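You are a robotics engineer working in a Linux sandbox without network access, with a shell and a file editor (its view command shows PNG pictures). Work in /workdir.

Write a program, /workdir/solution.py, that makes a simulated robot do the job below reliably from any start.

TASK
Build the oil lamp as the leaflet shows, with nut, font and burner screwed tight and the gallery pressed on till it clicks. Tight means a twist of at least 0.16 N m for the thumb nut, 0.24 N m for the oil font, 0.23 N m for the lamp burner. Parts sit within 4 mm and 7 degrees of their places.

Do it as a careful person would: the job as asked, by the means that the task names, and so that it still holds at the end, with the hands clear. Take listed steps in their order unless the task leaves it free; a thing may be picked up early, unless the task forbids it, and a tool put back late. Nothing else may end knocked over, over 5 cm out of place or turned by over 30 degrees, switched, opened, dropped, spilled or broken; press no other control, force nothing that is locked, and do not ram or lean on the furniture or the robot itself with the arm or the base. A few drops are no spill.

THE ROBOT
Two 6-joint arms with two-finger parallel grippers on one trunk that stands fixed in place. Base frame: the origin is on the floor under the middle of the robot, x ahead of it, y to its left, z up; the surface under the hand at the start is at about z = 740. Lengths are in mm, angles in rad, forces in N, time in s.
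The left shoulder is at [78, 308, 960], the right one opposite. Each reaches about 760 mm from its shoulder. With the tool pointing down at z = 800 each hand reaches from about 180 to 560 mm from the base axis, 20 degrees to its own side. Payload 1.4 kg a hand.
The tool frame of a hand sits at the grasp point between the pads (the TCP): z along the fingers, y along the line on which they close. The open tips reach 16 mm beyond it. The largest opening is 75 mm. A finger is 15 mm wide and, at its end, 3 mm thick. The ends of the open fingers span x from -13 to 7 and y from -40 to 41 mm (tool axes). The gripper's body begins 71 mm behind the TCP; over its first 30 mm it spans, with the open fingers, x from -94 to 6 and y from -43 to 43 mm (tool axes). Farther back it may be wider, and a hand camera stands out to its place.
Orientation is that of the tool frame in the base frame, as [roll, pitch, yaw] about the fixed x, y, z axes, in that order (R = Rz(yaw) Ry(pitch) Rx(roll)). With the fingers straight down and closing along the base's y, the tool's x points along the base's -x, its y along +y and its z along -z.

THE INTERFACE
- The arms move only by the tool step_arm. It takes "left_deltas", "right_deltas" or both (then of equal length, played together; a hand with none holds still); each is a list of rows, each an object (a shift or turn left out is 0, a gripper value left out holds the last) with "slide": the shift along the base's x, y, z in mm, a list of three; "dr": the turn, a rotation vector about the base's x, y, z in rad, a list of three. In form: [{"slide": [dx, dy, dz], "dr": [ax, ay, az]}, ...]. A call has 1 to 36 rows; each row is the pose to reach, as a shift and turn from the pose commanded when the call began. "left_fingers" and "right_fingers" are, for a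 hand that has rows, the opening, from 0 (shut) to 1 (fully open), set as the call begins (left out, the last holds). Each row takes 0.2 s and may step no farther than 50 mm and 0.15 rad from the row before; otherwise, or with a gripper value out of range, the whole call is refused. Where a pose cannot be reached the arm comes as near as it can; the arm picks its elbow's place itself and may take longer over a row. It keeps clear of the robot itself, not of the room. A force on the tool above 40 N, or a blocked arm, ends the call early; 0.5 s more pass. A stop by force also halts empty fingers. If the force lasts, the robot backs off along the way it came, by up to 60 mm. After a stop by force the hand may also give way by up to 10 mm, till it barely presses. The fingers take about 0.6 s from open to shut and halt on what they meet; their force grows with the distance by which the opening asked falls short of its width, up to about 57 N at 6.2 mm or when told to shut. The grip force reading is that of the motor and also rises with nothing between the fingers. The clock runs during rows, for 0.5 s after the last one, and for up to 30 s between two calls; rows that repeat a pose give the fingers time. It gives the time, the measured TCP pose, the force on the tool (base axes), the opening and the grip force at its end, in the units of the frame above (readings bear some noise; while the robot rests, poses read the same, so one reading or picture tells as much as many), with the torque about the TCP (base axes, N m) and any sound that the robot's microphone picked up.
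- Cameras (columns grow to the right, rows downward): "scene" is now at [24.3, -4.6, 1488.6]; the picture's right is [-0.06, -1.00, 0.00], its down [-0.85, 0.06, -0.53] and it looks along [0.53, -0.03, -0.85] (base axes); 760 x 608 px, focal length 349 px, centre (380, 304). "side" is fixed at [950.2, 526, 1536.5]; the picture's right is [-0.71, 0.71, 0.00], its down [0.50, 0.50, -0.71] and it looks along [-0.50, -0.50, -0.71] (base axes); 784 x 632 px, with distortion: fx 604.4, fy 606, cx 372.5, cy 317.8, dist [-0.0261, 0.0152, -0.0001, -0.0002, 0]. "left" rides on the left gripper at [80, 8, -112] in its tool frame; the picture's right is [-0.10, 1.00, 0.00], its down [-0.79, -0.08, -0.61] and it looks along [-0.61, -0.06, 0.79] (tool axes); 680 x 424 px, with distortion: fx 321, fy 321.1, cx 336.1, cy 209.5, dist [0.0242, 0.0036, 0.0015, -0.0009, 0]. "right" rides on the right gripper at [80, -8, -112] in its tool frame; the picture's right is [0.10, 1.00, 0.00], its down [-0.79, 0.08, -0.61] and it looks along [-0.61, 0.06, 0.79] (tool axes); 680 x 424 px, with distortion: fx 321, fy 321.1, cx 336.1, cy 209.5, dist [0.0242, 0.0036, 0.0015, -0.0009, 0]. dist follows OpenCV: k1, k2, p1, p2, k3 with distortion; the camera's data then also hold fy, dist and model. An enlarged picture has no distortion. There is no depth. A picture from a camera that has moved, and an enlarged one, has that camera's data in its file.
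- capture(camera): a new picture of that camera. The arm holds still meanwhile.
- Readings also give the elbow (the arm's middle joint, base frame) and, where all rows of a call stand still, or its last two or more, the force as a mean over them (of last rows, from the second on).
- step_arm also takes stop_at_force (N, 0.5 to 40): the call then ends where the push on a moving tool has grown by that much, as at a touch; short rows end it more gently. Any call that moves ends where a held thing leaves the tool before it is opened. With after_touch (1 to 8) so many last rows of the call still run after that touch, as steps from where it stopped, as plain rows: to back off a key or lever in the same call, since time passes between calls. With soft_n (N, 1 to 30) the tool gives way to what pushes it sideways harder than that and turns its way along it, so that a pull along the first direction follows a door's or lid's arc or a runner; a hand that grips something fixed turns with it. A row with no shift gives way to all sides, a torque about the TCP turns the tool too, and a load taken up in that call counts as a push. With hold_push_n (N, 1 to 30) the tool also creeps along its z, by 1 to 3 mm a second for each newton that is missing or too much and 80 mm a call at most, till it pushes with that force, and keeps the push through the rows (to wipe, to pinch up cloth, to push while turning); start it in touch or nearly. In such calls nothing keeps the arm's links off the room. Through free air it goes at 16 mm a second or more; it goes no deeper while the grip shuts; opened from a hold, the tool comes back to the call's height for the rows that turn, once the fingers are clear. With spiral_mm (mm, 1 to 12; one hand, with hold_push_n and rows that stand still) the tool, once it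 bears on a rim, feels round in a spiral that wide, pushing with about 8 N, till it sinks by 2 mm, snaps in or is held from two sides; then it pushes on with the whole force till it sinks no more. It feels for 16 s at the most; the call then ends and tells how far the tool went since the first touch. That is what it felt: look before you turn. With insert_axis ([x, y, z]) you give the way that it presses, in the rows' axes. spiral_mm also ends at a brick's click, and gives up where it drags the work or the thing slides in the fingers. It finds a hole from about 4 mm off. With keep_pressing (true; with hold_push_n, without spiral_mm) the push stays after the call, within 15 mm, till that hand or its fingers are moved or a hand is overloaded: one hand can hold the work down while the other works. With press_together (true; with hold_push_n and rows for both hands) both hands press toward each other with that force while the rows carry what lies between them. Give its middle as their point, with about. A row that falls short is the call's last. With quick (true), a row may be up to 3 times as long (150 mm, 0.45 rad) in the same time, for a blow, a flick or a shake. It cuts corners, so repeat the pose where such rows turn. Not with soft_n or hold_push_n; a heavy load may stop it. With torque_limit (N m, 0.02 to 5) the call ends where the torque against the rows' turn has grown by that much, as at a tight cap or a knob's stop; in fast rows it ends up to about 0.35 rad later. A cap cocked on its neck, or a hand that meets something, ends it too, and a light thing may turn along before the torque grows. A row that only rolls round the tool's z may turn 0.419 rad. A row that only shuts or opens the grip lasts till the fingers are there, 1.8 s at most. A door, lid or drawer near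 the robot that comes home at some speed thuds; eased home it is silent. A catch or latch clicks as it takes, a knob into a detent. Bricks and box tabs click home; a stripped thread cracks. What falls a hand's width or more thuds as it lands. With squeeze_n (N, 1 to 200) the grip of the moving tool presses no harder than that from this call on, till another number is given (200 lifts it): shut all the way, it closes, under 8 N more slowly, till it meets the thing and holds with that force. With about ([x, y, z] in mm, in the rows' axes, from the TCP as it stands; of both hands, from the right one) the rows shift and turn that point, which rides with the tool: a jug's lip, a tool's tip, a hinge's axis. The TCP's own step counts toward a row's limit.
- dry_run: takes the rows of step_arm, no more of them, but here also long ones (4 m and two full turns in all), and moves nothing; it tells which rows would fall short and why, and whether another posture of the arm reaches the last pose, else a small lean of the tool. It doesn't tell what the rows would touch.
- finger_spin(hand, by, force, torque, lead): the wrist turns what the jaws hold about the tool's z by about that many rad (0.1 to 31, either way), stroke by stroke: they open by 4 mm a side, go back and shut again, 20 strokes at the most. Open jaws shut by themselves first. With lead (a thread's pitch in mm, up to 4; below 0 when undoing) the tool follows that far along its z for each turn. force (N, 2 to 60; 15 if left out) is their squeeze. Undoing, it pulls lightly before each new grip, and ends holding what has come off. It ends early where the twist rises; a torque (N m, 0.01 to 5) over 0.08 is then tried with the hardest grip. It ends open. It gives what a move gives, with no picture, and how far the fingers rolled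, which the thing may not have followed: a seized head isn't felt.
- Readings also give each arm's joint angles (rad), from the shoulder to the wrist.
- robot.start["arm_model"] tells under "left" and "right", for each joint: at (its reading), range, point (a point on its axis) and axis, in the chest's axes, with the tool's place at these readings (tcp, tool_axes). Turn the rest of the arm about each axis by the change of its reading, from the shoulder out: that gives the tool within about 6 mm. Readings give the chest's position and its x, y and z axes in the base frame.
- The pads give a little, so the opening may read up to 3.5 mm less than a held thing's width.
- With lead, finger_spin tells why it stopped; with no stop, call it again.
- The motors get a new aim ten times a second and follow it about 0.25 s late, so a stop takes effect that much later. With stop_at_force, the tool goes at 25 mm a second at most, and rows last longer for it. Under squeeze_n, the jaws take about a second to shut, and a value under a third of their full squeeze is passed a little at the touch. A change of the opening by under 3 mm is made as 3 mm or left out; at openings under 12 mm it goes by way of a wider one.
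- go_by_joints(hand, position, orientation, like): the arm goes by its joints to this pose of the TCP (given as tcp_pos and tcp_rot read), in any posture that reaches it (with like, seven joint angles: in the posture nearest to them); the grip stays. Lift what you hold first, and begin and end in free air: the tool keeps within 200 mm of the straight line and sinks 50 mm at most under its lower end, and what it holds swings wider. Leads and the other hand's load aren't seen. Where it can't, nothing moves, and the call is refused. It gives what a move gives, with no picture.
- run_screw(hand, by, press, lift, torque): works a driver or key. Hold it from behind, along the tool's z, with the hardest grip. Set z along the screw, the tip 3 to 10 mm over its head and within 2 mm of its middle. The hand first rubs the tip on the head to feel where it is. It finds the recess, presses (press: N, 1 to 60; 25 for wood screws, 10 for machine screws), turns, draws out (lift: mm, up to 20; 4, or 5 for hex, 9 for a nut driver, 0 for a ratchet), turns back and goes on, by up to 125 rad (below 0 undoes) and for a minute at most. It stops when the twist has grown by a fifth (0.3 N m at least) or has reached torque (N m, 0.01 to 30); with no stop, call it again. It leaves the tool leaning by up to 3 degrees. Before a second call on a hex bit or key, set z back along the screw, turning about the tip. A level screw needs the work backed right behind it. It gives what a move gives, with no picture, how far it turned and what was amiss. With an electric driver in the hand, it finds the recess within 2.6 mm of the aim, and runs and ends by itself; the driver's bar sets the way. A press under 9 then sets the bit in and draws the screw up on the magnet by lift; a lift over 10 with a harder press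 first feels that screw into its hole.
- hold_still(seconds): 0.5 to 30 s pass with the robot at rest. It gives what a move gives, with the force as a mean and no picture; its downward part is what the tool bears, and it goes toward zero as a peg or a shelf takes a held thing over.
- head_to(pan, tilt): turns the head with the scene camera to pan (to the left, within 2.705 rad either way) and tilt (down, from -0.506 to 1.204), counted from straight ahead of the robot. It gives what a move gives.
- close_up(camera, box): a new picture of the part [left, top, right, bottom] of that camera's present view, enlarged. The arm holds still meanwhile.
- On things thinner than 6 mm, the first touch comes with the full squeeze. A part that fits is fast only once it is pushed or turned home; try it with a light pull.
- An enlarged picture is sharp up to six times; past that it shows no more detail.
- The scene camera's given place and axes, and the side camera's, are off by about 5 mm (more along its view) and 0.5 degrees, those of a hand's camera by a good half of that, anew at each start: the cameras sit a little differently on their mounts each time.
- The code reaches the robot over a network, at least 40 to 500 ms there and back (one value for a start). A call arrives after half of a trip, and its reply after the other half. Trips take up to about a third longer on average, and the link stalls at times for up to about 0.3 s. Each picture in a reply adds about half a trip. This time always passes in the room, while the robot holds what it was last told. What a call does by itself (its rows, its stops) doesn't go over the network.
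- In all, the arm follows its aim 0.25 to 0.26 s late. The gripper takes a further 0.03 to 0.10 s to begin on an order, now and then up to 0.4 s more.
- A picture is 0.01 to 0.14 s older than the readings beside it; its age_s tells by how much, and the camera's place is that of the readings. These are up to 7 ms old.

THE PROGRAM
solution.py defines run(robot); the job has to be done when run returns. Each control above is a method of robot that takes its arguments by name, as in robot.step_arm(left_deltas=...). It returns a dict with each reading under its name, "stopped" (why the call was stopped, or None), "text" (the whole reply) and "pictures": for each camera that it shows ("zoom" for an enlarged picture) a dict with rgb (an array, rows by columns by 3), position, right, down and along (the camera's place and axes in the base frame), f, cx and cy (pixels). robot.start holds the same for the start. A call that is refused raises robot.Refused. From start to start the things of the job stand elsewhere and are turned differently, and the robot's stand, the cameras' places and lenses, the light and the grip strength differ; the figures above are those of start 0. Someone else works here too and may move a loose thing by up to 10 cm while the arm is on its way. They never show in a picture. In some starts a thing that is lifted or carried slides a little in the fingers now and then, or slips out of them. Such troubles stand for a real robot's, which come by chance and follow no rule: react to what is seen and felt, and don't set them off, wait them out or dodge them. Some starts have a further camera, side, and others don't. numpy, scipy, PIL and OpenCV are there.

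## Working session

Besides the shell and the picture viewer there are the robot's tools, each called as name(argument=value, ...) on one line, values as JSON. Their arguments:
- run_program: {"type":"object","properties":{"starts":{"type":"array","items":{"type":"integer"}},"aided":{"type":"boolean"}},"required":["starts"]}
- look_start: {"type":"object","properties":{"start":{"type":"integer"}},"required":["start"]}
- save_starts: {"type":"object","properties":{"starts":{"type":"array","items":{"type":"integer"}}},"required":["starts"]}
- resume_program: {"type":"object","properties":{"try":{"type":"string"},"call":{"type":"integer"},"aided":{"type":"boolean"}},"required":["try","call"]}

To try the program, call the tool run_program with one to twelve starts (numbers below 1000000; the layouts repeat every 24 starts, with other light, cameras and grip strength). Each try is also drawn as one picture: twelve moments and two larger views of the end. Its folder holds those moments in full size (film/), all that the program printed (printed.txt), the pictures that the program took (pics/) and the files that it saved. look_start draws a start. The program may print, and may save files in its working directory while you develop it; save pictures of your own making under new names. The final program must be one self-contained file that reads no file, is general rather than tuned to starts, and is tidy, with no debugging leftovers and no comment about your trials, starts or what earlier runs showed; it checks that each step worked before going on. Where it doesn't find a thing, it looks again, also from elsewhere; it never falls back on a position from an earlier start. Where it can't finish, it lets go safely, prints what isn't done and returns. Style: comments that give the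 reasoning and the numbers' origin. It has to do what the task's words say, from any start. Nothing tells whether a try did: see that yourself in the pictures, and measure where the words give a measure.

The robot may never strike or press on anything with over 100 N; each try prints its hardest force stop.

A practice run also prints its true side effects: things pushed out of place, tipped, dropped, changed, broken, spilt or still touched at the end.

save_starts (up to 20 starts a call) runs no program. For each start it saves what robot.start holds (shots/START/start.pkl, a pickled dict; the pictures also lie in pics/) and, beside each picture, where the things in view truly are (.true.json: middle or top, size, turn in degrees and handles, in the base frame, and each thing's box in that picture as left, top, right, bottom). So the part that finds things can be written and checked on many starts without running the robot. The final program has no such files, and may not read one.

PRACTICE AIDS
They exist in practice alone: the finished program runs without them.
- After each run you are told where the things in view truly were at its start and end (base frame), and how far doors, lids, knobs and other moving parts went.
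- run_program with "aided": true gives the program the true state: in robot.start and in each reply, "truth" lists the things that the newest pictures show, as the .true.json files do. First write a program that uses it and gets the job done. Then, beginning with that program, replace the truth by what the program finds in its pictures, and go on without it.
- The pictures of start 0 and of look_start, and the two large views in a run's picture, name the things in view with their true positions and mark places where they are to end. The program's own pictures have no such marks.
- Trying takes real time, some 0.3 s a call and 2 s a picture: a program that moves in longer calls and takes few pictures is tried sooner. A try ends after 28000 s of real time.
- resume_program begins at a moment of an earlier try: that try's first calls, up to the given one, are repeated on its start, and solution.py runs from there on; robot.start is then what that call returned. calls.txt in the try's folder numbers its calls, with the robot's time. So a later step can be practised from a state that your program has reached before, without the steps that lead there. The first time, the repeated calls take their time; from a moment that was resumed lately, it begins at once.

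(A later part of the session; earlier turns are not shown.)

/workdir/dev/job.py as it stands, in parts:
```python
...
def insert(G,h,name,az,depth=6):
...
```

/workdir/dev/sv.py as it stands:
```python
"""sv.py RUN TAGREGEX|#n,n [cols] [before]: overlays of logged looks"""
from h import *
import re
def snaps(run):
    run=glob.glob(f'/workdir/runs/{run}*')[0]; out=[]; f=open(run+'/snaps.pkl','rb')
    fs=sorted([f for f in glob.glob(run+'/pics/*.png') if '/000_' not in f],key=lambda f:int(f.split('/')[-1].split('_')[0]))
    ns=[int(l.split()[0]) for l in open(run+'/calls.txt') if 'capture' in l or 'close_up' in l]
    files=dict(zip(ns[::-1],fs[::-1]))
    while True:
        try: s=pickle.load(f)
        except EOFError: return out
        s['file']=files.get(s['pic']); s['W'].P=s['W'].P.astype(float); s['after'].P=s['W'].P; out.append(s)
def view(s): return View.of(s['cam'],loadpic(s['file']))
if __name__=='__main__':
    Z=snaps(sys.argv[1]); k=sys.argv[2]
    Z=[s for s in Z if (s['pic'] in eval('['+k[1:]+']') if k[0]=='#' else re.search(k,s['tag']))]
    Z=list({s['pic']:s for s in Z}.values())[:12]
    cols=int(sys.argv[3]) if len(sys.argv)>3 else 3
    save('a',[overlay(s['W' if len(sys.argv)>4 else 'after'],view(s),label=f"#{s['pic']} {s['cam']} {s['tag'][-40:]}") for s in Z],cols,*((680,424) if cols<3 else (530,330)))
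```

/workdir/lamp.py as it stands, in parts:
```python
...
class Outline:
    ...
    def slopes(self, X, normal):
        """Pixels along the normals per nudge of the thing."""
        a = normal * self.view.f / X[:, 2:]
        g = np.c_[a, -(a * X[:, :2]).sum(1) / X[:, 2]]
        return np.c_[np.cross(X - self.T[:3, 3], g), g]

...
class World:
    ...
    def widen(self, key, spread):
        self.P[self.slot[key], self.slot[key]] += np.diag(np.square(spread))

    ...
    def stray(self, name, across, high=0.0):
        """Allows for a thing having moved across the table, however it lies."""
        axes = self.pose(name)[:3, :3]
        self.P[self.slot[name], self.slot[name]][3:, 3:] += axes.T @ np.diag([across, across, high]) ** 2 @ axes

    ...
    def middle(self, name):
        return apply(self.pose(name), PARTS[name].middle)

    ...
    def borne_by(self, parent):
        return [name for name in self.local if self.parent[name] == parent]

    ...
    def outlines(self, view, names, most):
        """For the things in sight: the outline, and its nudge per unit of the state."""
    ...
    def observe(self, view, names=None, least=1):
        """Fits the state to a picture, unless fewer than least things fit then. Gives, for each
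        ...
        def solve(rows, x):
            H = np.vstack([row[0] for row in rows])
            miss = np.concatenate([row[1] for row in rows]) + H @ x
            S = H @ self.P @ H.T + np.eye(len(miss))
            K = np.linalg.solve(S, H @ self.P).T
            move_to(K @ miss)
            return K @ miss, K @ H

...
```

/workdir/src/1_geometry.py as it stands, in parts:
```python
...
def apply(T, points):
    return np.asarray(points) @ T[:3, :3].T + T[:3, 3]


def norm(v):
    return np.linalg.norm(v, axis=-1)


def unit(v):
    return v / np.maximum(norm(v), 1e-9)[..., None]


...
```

View /workdir/pics/a.png

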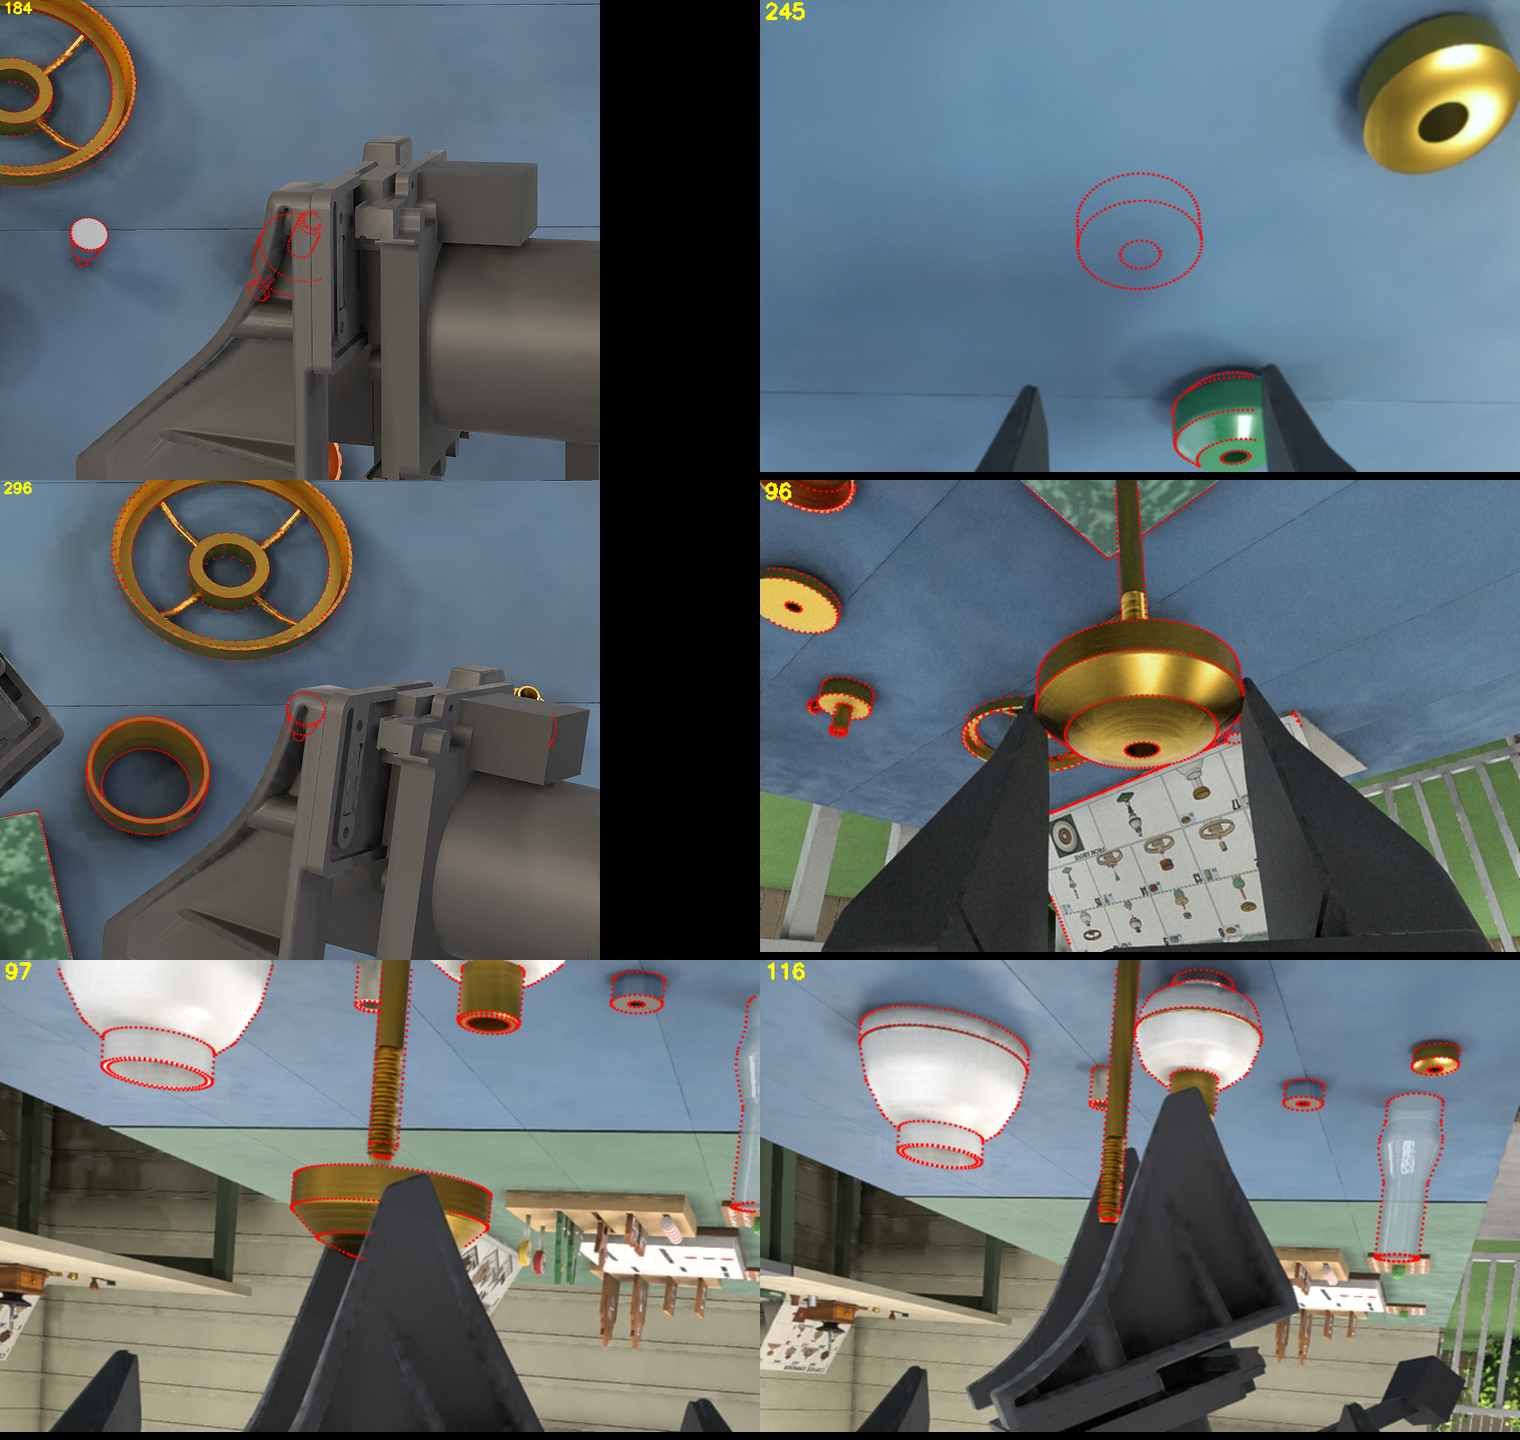

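```bash
cd /workdir; cat > dev/e30.py <<'E'
from sv import *
rows={}
for run in ('028_start0','028_start5','028_start7','028_start9'):
  Z=snaps(run)
  for s in Z:
    if s['cam']=='scene' or s['shares'].get('base',0)<.6 or s['after'].parent.get('base',1) is not None: continue
    W=s['after']; names=[n for n,x in s['shares'].items() if x>.75 and n not in('base','leaflet','chimney') and W.parent[n] is None]
    if len(names)<3 or len(W.borne_by('base'))>1: continue
    v=view(s); W.P=W.P.copy(); sp=np.zeros(36); sp[LENS]=[.003]*3+[2]*3; W.widen(s['cam'],sp); W.observe(v,names)
    W.stray('base',3)
    W.local['base']=W.local['base'].copy()
    o=W.outlines(v,['base'],400).get('base')
    if o is None: continue
    o=o[0]; L=apply(inv(o.T),o.X); r=norm(L[:,:2])
    reach=6; offs=np.arange(-reach,reach+1.); at=(o.uv[:,None]+offs[:,None]*o.normal[:,None]).astype(np.float32)
    gx,gy=[cv2.remap(g,at[...,0],at[...,1],cv2.INTER_LINEAR) for g in v.gradient]; ac=norm(gx*o.normal[:,0,None,None]+gy*o.normal[:,1,None,None])
    k=(ac*np.exp(-.5*(offs/3)**2))[:,1:-1].argmax(1)+1; i=np.arange(len(k)); l,m,rr=ac[i,k-1],ac[i,k],ac[i,k+1]; ok=(m>l)&(m>rr)&(m>4); miss=offs[k]+.5*(l-rr)/np.minimum(l-2*m+rr,-1e-6)
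    g=o.slopes(o.X,o.normal)[:,3:]@o.T[:3,:3]   # px per mm in base axes
    plate=r>20; top=plate&(L[:,2]>19.9); bot=plate&(L[:,2]<.1); vert=plate&~top&~bot
    out=np.sign(L[:,:2])*(np.abs(L[:,:2])>64.9); gout=(g[:,:2]*out).sum(1); grad=(g[:,:2]*unit(L[:,:2])).sum(1)
    tip=~plate&(L[:,2]>164.9); thr=~plate&(L[:,2]>142)&(L[:,2]<164); rod=~plate&(L[:,2]>30)&(L[:,2]<138)
    A=np.c_[top*g[:,2],bot*g[:,2],top*gout,(bot|vert)*gout,rod*grad,thr*grad,tip*g[:,2],tip*grad]
    N=np.c_[g[:,:2],L[:,0]*g[:,1]-L[:,1]*g[:,0]]
    w=ok*1.; 
    for it in range(3):
        M=np.c_[A,N]; x=np.linalg.solve(M.T*w@M+np.eye(11)*1e-1,M.T*w@miss); w=ok/(1+((miss-M@x)/.7)**2)
    H=M.T*w@M+np.diag([0]*8+[1,1,1e4]); b=M.T*w@miss; S=H[:8,8:]@np.linalg.inv(H[8:,8:])
    rows.setdefault(run,[]).append((H[:8,:8]-S@H[8:,:8],b[:8]-S@b[8:]))
  H=sum(r[0] for r in rows[run]); b=sum(r[1] for r in rows[run]); print(run,len(rows[run]),'topz botz topw botw rod thr tipz tipr',np.linalg.solve(H+np.eye(8)*.01,b))
E
python3 dev/e30.py
```

```text
028_start0 29 topz botz topw botw rod thr tipz tipr [-0.37  0.34  0.13 -0.17 -0.21 -0.18  0.26 -0.19]
028_start5 32 topz botz topw botw rod thr tipz tipr [-0.32  0.88 -0.15 -0.28 -0.32 -0.28  0.06  0.06]
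028_start7 45 topz botz topw botw rod thr tipz tipr [-0.34  0.13 -0.29 -0.4  -0.18 -0.12  0.15 -0.07]
028_start9 49 topz botz topw botw rod thr tipz tipr [-0.13 -0.23  0.04 -0.15 -0.24 -0.27  0.31 -0.04]
```

```bash
cd /workdir; cat > /tmp/t.py <<'E'
import sys; sys.path.insert(0,'/workdir/dev')
from sv import *
for run in ('028_start0','028_start5','028_start7','028_start9'):
    Z=snaps(run); s=[s for s in Z if 'put_on' in s['tag']][3]; W=s['after']; n=[n for n in W.borne_by(None) if n in s['truth'] and n!='base']
    A=np.array([s['truth'][k]['centre'][:2] for k in n]); B=np.array([W.middle(k)[:2] for k in n]); a=(A-A.mean(0))@[1,1j]; b=(B-B.mean(0))@[1,1j]; c=(a.conj()@b)/(a.conj()@a)
    print(run,'scale',round(abs(c),4),'rms',np.abs(b-c*a).std().round(2))
    for s in Z:
        W=s['after']
        if 'look_twice' in s['tag'] and s['cam']!='scene':
            for h in SIDE:
                for k in W.borne_by(h):
                    if s['cam']==h and 'line_up' not in s['tag'] and k in s['shares']: print(f"{k[:5]} {W.middle(k)[2]-s['truth'][k]['centre'][2]:.1f}",end='; ')
    print()
E
python3 /tmp/t.py; grep -h HELD runs/028_start*/log.txt | sed -E 's/.*HELD ([a-z]+).*err \[ *[-0-9.]+ +[-0-9.]+ +([-0-9.]+) *\].*/\1 \2;/' | tr '\n' ' '
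```

```text
028_start0 scale 1.0062 rms 1.09
dome 1.1; dome 0.9; black 1.1; black 1.1; stem 1.7; stem 2.0; brass 1.5; brass 1.6; brass 1.7; brass 1.8; bead 1.5; bead 1.7; cup 1.6; cup 2.2; nut 1.7; nut 1.3; 
028_start5 scale 1.0095 rms 0.76
dome 1.4; dome 2.0; black 1.2; black 2.1; stem 1.8; stem 2.6; brass 2.6; brass 3.0; bead 1.8; bead 1.7; cup 2.4; cup 2.3; nut 2.4; nut 2.7; 
028_start7 scale 1.0065 rms 0.99
dome 1.8; dome 1.4; black 1.8; black 1.2; stem 1.6; stem 2.0; brass 1.4; brass 0.8; bead 2.2; bead 1.7; bead 1.7; bead 1.3; cup 2.3; cup 1.3; nut 2.3; nut 1.8; font 2.6; font 2.1; 
028_start9 scale 1.0065 rms 1.03
dome 1.6; dome 1.2; black 1.2; black 0.9; stem 1.5; stem 1.2; brass 1.3; brass 1.8; bead 1.2; bead 1.6; bead 1.4; bead 1.9; bead 1.5; cup 1.2; cup 1.3; nut 1.6; nut 2.3; 
black 0.2; base -2.2; dome -0.1; black -0.; stem 0.2; brass 0.6; bead 0.5; cup -0.5; nut 0.4; burner -0.6; black 0.2; bead 0.1; base -1.; dome -0.; black 0.; stem 0.8; brass 0.1; bead 0.; cup 0.4; nut 0.4; font 0.2; burner -0.8; bead 0.4; spreader -0.; brass -0.2; base -4.4; dome -0.4; black 0.1; stem 0.3; brass -0.; bead -0.; bead 1.7; cup -0.7; nut 0.3; font -0.3; stem 0.3; dome -0.3; burner -0.5; spreader 0.2; base -5.1; dome 0.; black -0.4; stem 0.; brass -0.1; bead 0.2; bead 3.9; cup -0.3; nut -0.7; 
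```

```bash
cd /workdir; wc -l src/*.py; ls dev runs | tail -60
```

```text
   234 src/1_geometry.py
   299 src/2_shapes.py
   155 src/3_vision.py
   279 src/4_world.py
   216 src/5_finder.py
   186 src/6_space.py
   211 src/7_rig.py
   189 src/8_scout.py
   223 src/9_planner.py
   386 src/a_job.py
  2378 total
rig.py
sv.py
vis.py
world.py
wrap.py

runs:
002_start0
003_start0
004_start0
005_start0
005_start4
006_start0
006_start1
006_start11
006_start7
007_start1
007_start5
007_start6
008_start1
008_start5
009_start5
009_start6
009_start7
010_start5
011_start5
012_start5
013_start5
014_start5
015_start5
016_start5
017_start5
018_start5
019_start5
020_start5
021_start5
022_start5
023_start5
024_start24
024_start25
024_start26
024_start27
024_start28
024_start29
024_start30
024_start31
024_start32
024_start33
024_start34
024_start35
025_start0
025_start2
025_start7
025_start9
026_start0
027_start0
028_start0
028_start5
028_start7
028_start9
```

```bash
cd /workdir; cat src/a_job.py
```

```text
# ---------------------------------------------------------------------------- the job

PITCH = 1.25        # mm a turn, measured on the nut
FEEL = 0.17         # N m: over the threads' running friction of about 0.1, so a part has met its seat


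class Job:
    def __init__(self, robot):
        self.rig = Rig(robot)
        self.world = self.rig.world
        self.scout, self.planner = Scout(self.rig), Planner(self.rig)

    # ------------------------------------------------------------------------ taking and leaving

    def take(self, name, goal_for, depth=0):
        """Grips a part so that it can be put at its goal, and gives the hand. Where that can't be
        done at once, it first moves what is in the way, or sets the part down more handily."""
        world, planner = self.world, self.planner
        for _ in range(5):
            if name not in world.local:
                raise Trouble(f'the {name} is not to be found')
            plan = planner.plan(name, goal_for)
            if plan is None and PARTS[name].reversible and tilt_of(world.pose(name)) > 1:
                world.turn_over(name)
                plan = planner.plan(name, goal_for)
            if plan is not None:
                self.pick(name, plan)
                return plan.hand
            blocker = planner.blocker(name, goal_for) if depth < 3 else None
            if blocker is None and goal_for != planner.on_lamp:
                break
            self.move_aside(blocker or name, depth + 1)
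        raise Trouble(f'no hand can get at the {name}')

    def fetch(self, name, goal_for, depth=0):
        """Takes a part and lifts it clear, from the table or off the lamp."""
        hand = self.take(name, goal_for, depth)
        self.lift(hand)
        self.scout.check_hold(hand)
        return hand

    def lift(self, hand):
        world, name = self.world, self.rig.held(hand)
        rise = TABLE + LIFT - apply(world.pose(name), PARTS[name].skin[:, :3])[:, 2].min()
        if norm(world.on_lamp(name)[:2, 3]) < 30 and tilt_of(world.pose(name)) < 0.5:
            rise = world.lamp_top() + OVER - world.on_lamp(name)[2, 3]
        elif norm(world.on_lamp(name)[:2, 3]) < PARTS['base'].radius:
            rise += 20
        if rise > 0:
            self.rig.glide(hand, up(rise) @ world.pose(hand), pace=8)

    def move_aside(self, name, depth=0):
        self.set_down(self.fetch(name, self.planner.on_table, depth), self.planner.on_table)

    def pick(self, name, plan):
        rig, world, hand, grip = self.rig, self.world, plan.hand, plan.grip

        def aim(height):
            return up(height) @ world.pose(name) @ plan.hold

        rig.park(OTHER[hand])
        rig.travel(hand, rig.reading_for(hand, aim(plan.rise)), grip.opening)
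        world.jostle(name, 4)
        self.scout.check(hand, name)
        rig.settle(hand, aim(plan.rise), grip.point, 3, tries=2)
        rig.glide(hand, aim(12))
        world.jostle(name, 1)
        self.scout.check(hand, name, close=True)
        self.grasp(hand, name, grip, aim(0))
        # Shutting centres the part between the pads.
        tool, T = world.pose(hand), world.pose(name)
        aside = (apply(T @ plan.hold, grip.point) - tool[:3, 3]) @ tool[:3, 1]
        world.put(name, shift(-aside * tool[:3, 1]) @ T, hand, tilt=0.04, turn=0.03)

    def grasp(self, hand, name, grip, tool):
        self.rig.settle(hand, tool, grip.point, 0.9)
        self.rig.fingers(hand, 0, PARTS[name].squeeze)
        # The pads give, so the opening reads up to 3.5 mm less than the width.
        if not -5 < self.world.width[hand] - grip.width < 3:
            raise Trouble(f'the fingers did not close on the {name}')

    def release(self, hand):
        """Takes the arm's push off before the fingers open, so that it doesn't spring."""
        self.rig.follow(hand, [self.world.q[hand]] * 2)
        self.rig.fingers(hand, self.world.width[hand] + 17)

    def holding_at(self, hand, T):
        """The tool's pose that brings the held part to T."""
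        return T @ despun(inv(self.world.local[self.rig.held(hand)]))

    def set_down(self, hand, goal_for, blind=False):
        rig, world, name = self.rig, self.world, self.rig.held(hand)
        part, T = PARTS[name], self.planner.place_for(hand, goal_for)
        if name == 'base':
            rig.hop(hand, self.holding_at(hand, T), LIFT)
        else:
            rig.travel(hand, rig.reading_for(hand, self.holding_at(hand, up(LIFT) @ T)))
            if not blind:
                self.scout.check(hand)
                self.scout.check_hold(hand)
            rig.settle(hand, self.holding_at(hand, up(6) @ T), world.local[name][:3, 3], 2, tries=3)
            rig.glide(hand, self.holding_at(hand, up(-1.5) @ T), pace=2)
        upright = tilt_of(T) < 0.01
        now = level(world.pose(name)) if upright else world.pose(name)
        world.put(name, part.lying(now[:3, :3], apply(now, part.mass_centre)[:2]))
        self.release(hand)
        world.jostle(name, 2.5)
        rig.back_off(hand)
        if upright and not blind:
            self.scout.check(hand, name)
        else:
            world.forget(name)
            self.scout.survey()

    # ------------------------------------------------------------------------ putting on

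    def watch(self, hand, height, tools):
        """Has the idle hand look at a height of the lamp, to which the working one will come."""
        self.rig.travel(OTHER[hand], self.planner.watch_postures(OTHER[hand], self.world.on_axis(height), tools), 75)
        self.world.jostle('base', 1.5)
        self.scout.check(OTHER[hand])

    def look_twice(self, hand, name, height):
        """Views a height of the lamp with both hands' cameras. The part must show in one, and so
        must the lamp."""
        radius = 45 + 0.8 * PARTS[name].radius
        results = [self.rig.look(camera, self.world.on_axis(height), radius) for camera in (OTHER[hand], hand)]
        shown = {key for shares in results for key, share in shares.items() if share > SEEN}
        if name not in shown or not (shown - {name}) & {'base', *self.world.borne_by('base')}:
            raise Trouble(f'the {name} and the lamp are not where they should be')

    def bring_near(self, hand, tool):
        """Carries a part low over the table up to the lamp, so that it can't fall far on the way."""
        rig, world, name = self.rig, self.world, self.rig.held(hand)
        way = (world.middle(name) - world.on_axis(0)) * [1, 1, 0]
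        beside = PARTS['base'].radius + PARTS[name].radius + 30
        if norm(way) > beside + 60:
            foot = (tool @ world.local[name])[2, 3] - TABLE
            space = rig.space(hand)
            postures = space.readings(shift(beside * unit(way)) @ up(np.array([40, 70, 110]) - foot) @ tool)
            free = in_range(postures) & (space.clearance(postures, rig.balls(hand), 20) >= 20)
            if free.any():
                rig.travel(hand, postures[free.argmax()])

    def put_on(self, hand, name):
        rig, world, part = self.rig, self.world, PARTS[name]
        goal = inv(world.pose('base')) @ self.planner.place_for(hand, self.planner.on_lamp)
        top, lowest = world.lamp_top(), goal[2, 3]

        def at(height):
            return self.holding_at(hand, world.pose('base') @ up(height) @ spin(yaw_of(goal)))

        def line_up(height, within):
            self.look_twice(hand, name, height + 5)
            rig.settle(hand, at(height), world.local[name][:3, 3], within)

        self.bring_near(hand, at(top))
        self.watch(hand, part.mouth, [at(lowest), at(top + OVER)])
        rig.travel(hand, rig.reading_for(hand, at(top + OVER)))
        self.scout.check_hold(hand)
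        if top > part.mouth + 5:        # it has to pass over what stands in the middle
            line_up(top + 4, 1.5)
        else:
            self.look_twice(hand, name, top + 10)
        rig.glide(hand, at(part.mouth + 5), pace=8)
        # The arm is soft, so 6 mm down is only a light touch if the part has missed.
        for _ in range(6):
            line_up(part.mouth + 2, 0.6)
            rig.glide(hand, at(part.mouth - 6), pace=2)
            world.loosen(name, tilt=0.02, side=0.5, axial=1.5)
            world.jostle('base', 0.5)
            self.look_twice(hand, name, part.mouth)
            place = world.on_lamp(name)[:3, 3]
            if place[2] < part.mouth - 2 and norm(place[:2]) < 2.5 + 0.03 * part.radius:
                break
            rig.glide(hand, up(part.mouth + 5 - place[2]) @ world.pose(hand), pace=4)
            world.loosen(name, tilt=0.02, side=0.5, axial=1)
        else:
            raise Trouble(f'the {name} does not go on')
        if lowest < part.mouth - 12:
            rig.glide(hand, at(lowest + 4), pace=7)
        rig.glide(hand, at(lowest - 2), pace=2)
        world.put(name, world.pose('base') @ up(part.rest) @ spin(yaw_of(world.on_lamp(name))), 'base',
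                  tilt=0.02, turn=0.05, side=0.5, axial=2.5)
        if part.twist:      # a first stroke catches the thread, so that it stands fast
            self.turn(hand, name, FEEL, 1.5)
        self.release(hand)
        rig.back_off(hand)
        self.inspect(hand, name)

    def inspect(self, hand, name):
        """Sees from the side where a part that has been let go is on the lamp."""
        rig, world, part = self.rig, self.world, PARTS[name]
        world.jostle('base', 1)
        view = rig.picture(OTHER[hand], world.middle(name), 70 + 0.5 * part.radius)
        shares = [world.observe(view), self.scout.close_look(hand, name)]
        if max(share.get(name, 0) for share in shares) < SEEN:
            point = world.on_axis((part.seat + world.lamp_top()) / 2)
            if not self.scout.find_on_lamp(name, rig.picture(OTHER[hand], point, 120)):
                raise Trouble(f'the {name} is not on the lamp')

    def sits(self, name, height):
        """The task allows 4 mm and 7 degrees; sight is good to about 1 mm and 1.5 degrees."""
        if self.world.parent.get(name) != 'base':
            return False
        T = self.world.on_lamp(name)
        return T[2, 3] < height + 3 and norm(T[:2, 3]) < 3 and tilt_of(T) < 5.5 * DEG

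    # ------------------------------------------------------------------------ screwing and pressing

    def turn(self, hand, name, limit, most=4.0, step=0.13):
        """Turns the gripped part clockwise, as far as the hand has room. Gives True if the twist
        reached the limit. The push catches the thread, and keeps the base from turning along."""
        rig, world, part = self.rig, self.world, PARTS[name]
        lamp, space = world.pose('base'), rig.space(hand, [name])
        start = inv(lamp) @ world.pose(hand)
        angles = np.arange(0, most, step)
        tools = lamp @ up(-PITCH * angles / (2 * np.pi)) @ spin(-angles) @ start
        free = space.room(np.array([tools, up(25) @ tools]), hand_balls(world, hand, world.width[hand] + 8)) > 0
        free[:2] = True
        path = [world.reading_for(hand, tool) for tool in tools[np.cumprod(free) > 0]]
        push = np.minimum(1.5 * np.arange(1, len(path) + 1), 4)
        tight = rig.follow(hand, path, push, part.grips[0].point, torque_limit=limit)
        angle = (azimuth_of(start) - azimuth_of(inv(lamp) @ world.pose(hand)) + 0.5) % (2 * np.pi) - 0.5
        sunk = np.clip(world.local[name][2, 3] - part.seat, 0, PITCH * max(angle, 0) / (2 * np.pi))
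        world.put(name, world.pose(name) @ up(-sunk) @ spin(-angle), 'base', tilt=0.005, turn=0.12, side=0.3, axial=0.7)
        return tight

    def screw(self, name):
        """Runs a part down till the twist rises, then tightens it slowly with a fresh grip, to a
        third over what is asked. If the fingers slip first, it tests for just what is asked."""
        rig, world, part = self.rig, self.world, PARTS[name]
        grip = part.grips[0]
        hand, tilt, azimuths = self.planner.strokes(name)

        def aim(azimuth, height=0):
            return up(height) @ grip.tool(world.pose(name), azimuth, tilt)

        def start():
            return azimuths[np.argmax(trim_gaps(part, inv(world.pose(name)) @ aim(azimuths), grip.width) > 5)]

        rig.park(OTHER[hand])
        rig.travel(hand, rig.reading_for(hand, aim(start(), 25)), grip.opening)
        limits, stage = [FEEL, part.twist + 0.08, part.twist + 0.02], 0
        for _ in range(30):
            world.jostle('base', 1.5)
            self.scout.check(hand, name)
            azimuth = start()
            rig.glide(hand, aim(azimuth, 14 * bool(part.trim) + 3))
            self.grasp(hand, name, grip, aim(azimuth))
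            tight = self.turn(hand, name, limits[stage], *((1.4, 0.05) if stage else ()))
            self.release(hand)
            if tight and stage:
                break
            stage = (stage + 1) % 3 if tight or stage else 0
            # Back round, and high enough to pass over the burner's knob.
            now = azimuths.mean() + wrap(azimuth_of(world.pose(hand)) - azimuths.mean())
            height = 14 * bool(part.trim) + 3
            rig.glide(hand, aim(now, height))
            arc = np.linspace(now, start(), int(abs(start() - now) / 0.13) + 2)[1:]
            rig.follow(hand, [rig.reading_for(hand, tool) for tool in aim(arc, height)])
        else:
            raise Trouble(f'the {name} does not get tight')
        rig.back_off(hand)
        self.watch(hand, part.seat, [world.pose(hand)])
        world.loosen(name, axial=2)
        self.inspect(hand, name)
        if not self.sits(name, part.seat):
            raise Trouble(f'the {name} jams short of its seat')

    def press(self, name):
        """Presses the gallery home with both fingertips on its floor, either side of the wick.
        A grip on its wall would slide before it clicks."""
        rig, world = self.rig, self.world
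        azimuths, tilts = grid(SPINS, np.array([25, 30, 35, 40]) * DEG).T
        R = lean(azimuths, tilts)
        # The tips are set so far ahead that the leaning fingers are midway between the walls.
        holds = pose(R, [0, 0, 8] + rz(azimuths)[..., 0] * (tilts[:, None] - 0.6) * 17 - R @ TIPS)
        merits = {hand: rig.space(hand, [OTHER[hand], name, 'wick', 'burner'])
                  .merit(world.pose(name) @ holds, hand_balls(world, hand, 23), (0, 34)) - 15 * tilts
                  + self.planner.whim(len(holds)) / 3 for hand in SIDE}
        hand = max(SIDE, key=lambda hand: merits[hand].max())

        def at(height):
            return world.pose(name) @ up(height) @ holds[merits[hand].argmax()]

        self.watch(hand, PARTS[name].mouth, [at(0), at(34)])
        rig.travel(hand, rig.reading_for(hand, at(34)), 23)
        self.look_twice(hand, name, PARTS[name].mouth)
        rig.settle(hand, at(20), TIPS, 0.8)
        rig.glide(hand, at(-3), pace=4)
        touching, force = world.q[hand], 0
        while force < 32 and not rig.clicked:       # the shoulder's motor gives no more
            rig.follow(hand, [touching] * 4, push=force + np.arange(1, 5))
            force += 4
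        rig.follow(hand, [touching] * 8, push=np.linspace(force, 0, 8))
        rig.glide(hand, at(32), pace=8)
        self.inspect(hand, name)
        if not rig.clicked:
            raise Trouble(f'the {name} does not click')

    # ------------------------------------------------------------------------ step by step

    def prepare(self):
        """Learns the arms' errors and brings the base to its site."""
        world, planner = self.world, self.planner
        for hand in SIDE:
            if hand not in self.rig.calibrated:
                self.scout.calibrate(hand)
                self.rig.calibrated.add(hand)
        if self.scout.lost():
            self.scout.survey()
        if 'base' not in world.local:
            raise Trouble('the base is not to be found')

    def site_base(self):
        planner = self.planner
        planner.choose_site()
        if norm(planner.lane[1] - planner.lane[0]) > 1:
            for name in planner.in_lane(planner.lane):
                if PARTS[name].seat:
                    self.move_aside(name)
            self.set_down(self.take('base', planner.on_site), planner.on_site)
        planner.lane = np.array([self.world.pose('base')[:2, 3]] * 2)

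    def add(self, name):
        part = PARTS[name]
        if not self.sits(name, part.rest):
            self.rig.clicked = False
            self.scout.check('scene')
            self.put_on(self.fetch(name, self.planner.on_lamp), name)
            if not self.sits(name, part.rest):
                raise Trouble(f'the {name} does not sit right')
        if part.twist:
            self.screw(name)
        if name == 'gallery' and not self.rig.clicked:
            self.press(name)

    def free_hands(self):
        """Sets down what the hands hold, and draws them clear."""
        rig = self.rig
        for hand in SIDE:
            if rig.held(hand) == 'base':
                self.set_down(hand, self.planner.on_site, blind=True)
            elif rig.held(hand):
                self.lift(hand)
                self.set_down(hand, self.planner.on_table, blind=True)
            elif not rig.parked(hand):
                self.release(hand)
                rig.back_off(hand)

    def attempt(self, step, *arguments):
        """Does a step. After any trouble it frees the hands, looks over the table and tries again."""
        for self.planner.failures in range(8):
            try:
                if self.planner.failures:
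                    self.free_hands()
                    self.scout.survey()
                step(*arguments)
                return True
            except Trouble as trouble:
                print(f'Trouble: {trouble}.')
        return False

    def finish(self):
        self.free_hands()
        for hand in SIDE:
            self.rig.park(hand)

    def build(self):
        """Gives the parts that are not done."""
        self.scout.begin()
        if not (self.attempt(self.prepare) and self.attempt(self.site_base)):
            return ORDER
        for k, name in enumerate(ORDER):
            if not self.attempt(self.add, name):
                return ORDER[k:]
            print(f'The {name} is on.')
        return []


def run(robot):
    job = Job(robot)
    left = job.build()
    job.attempt(job.finish)
    print('Not done: ' + ', '.join(left) + '.' if left else 'The lamp is built.')
```

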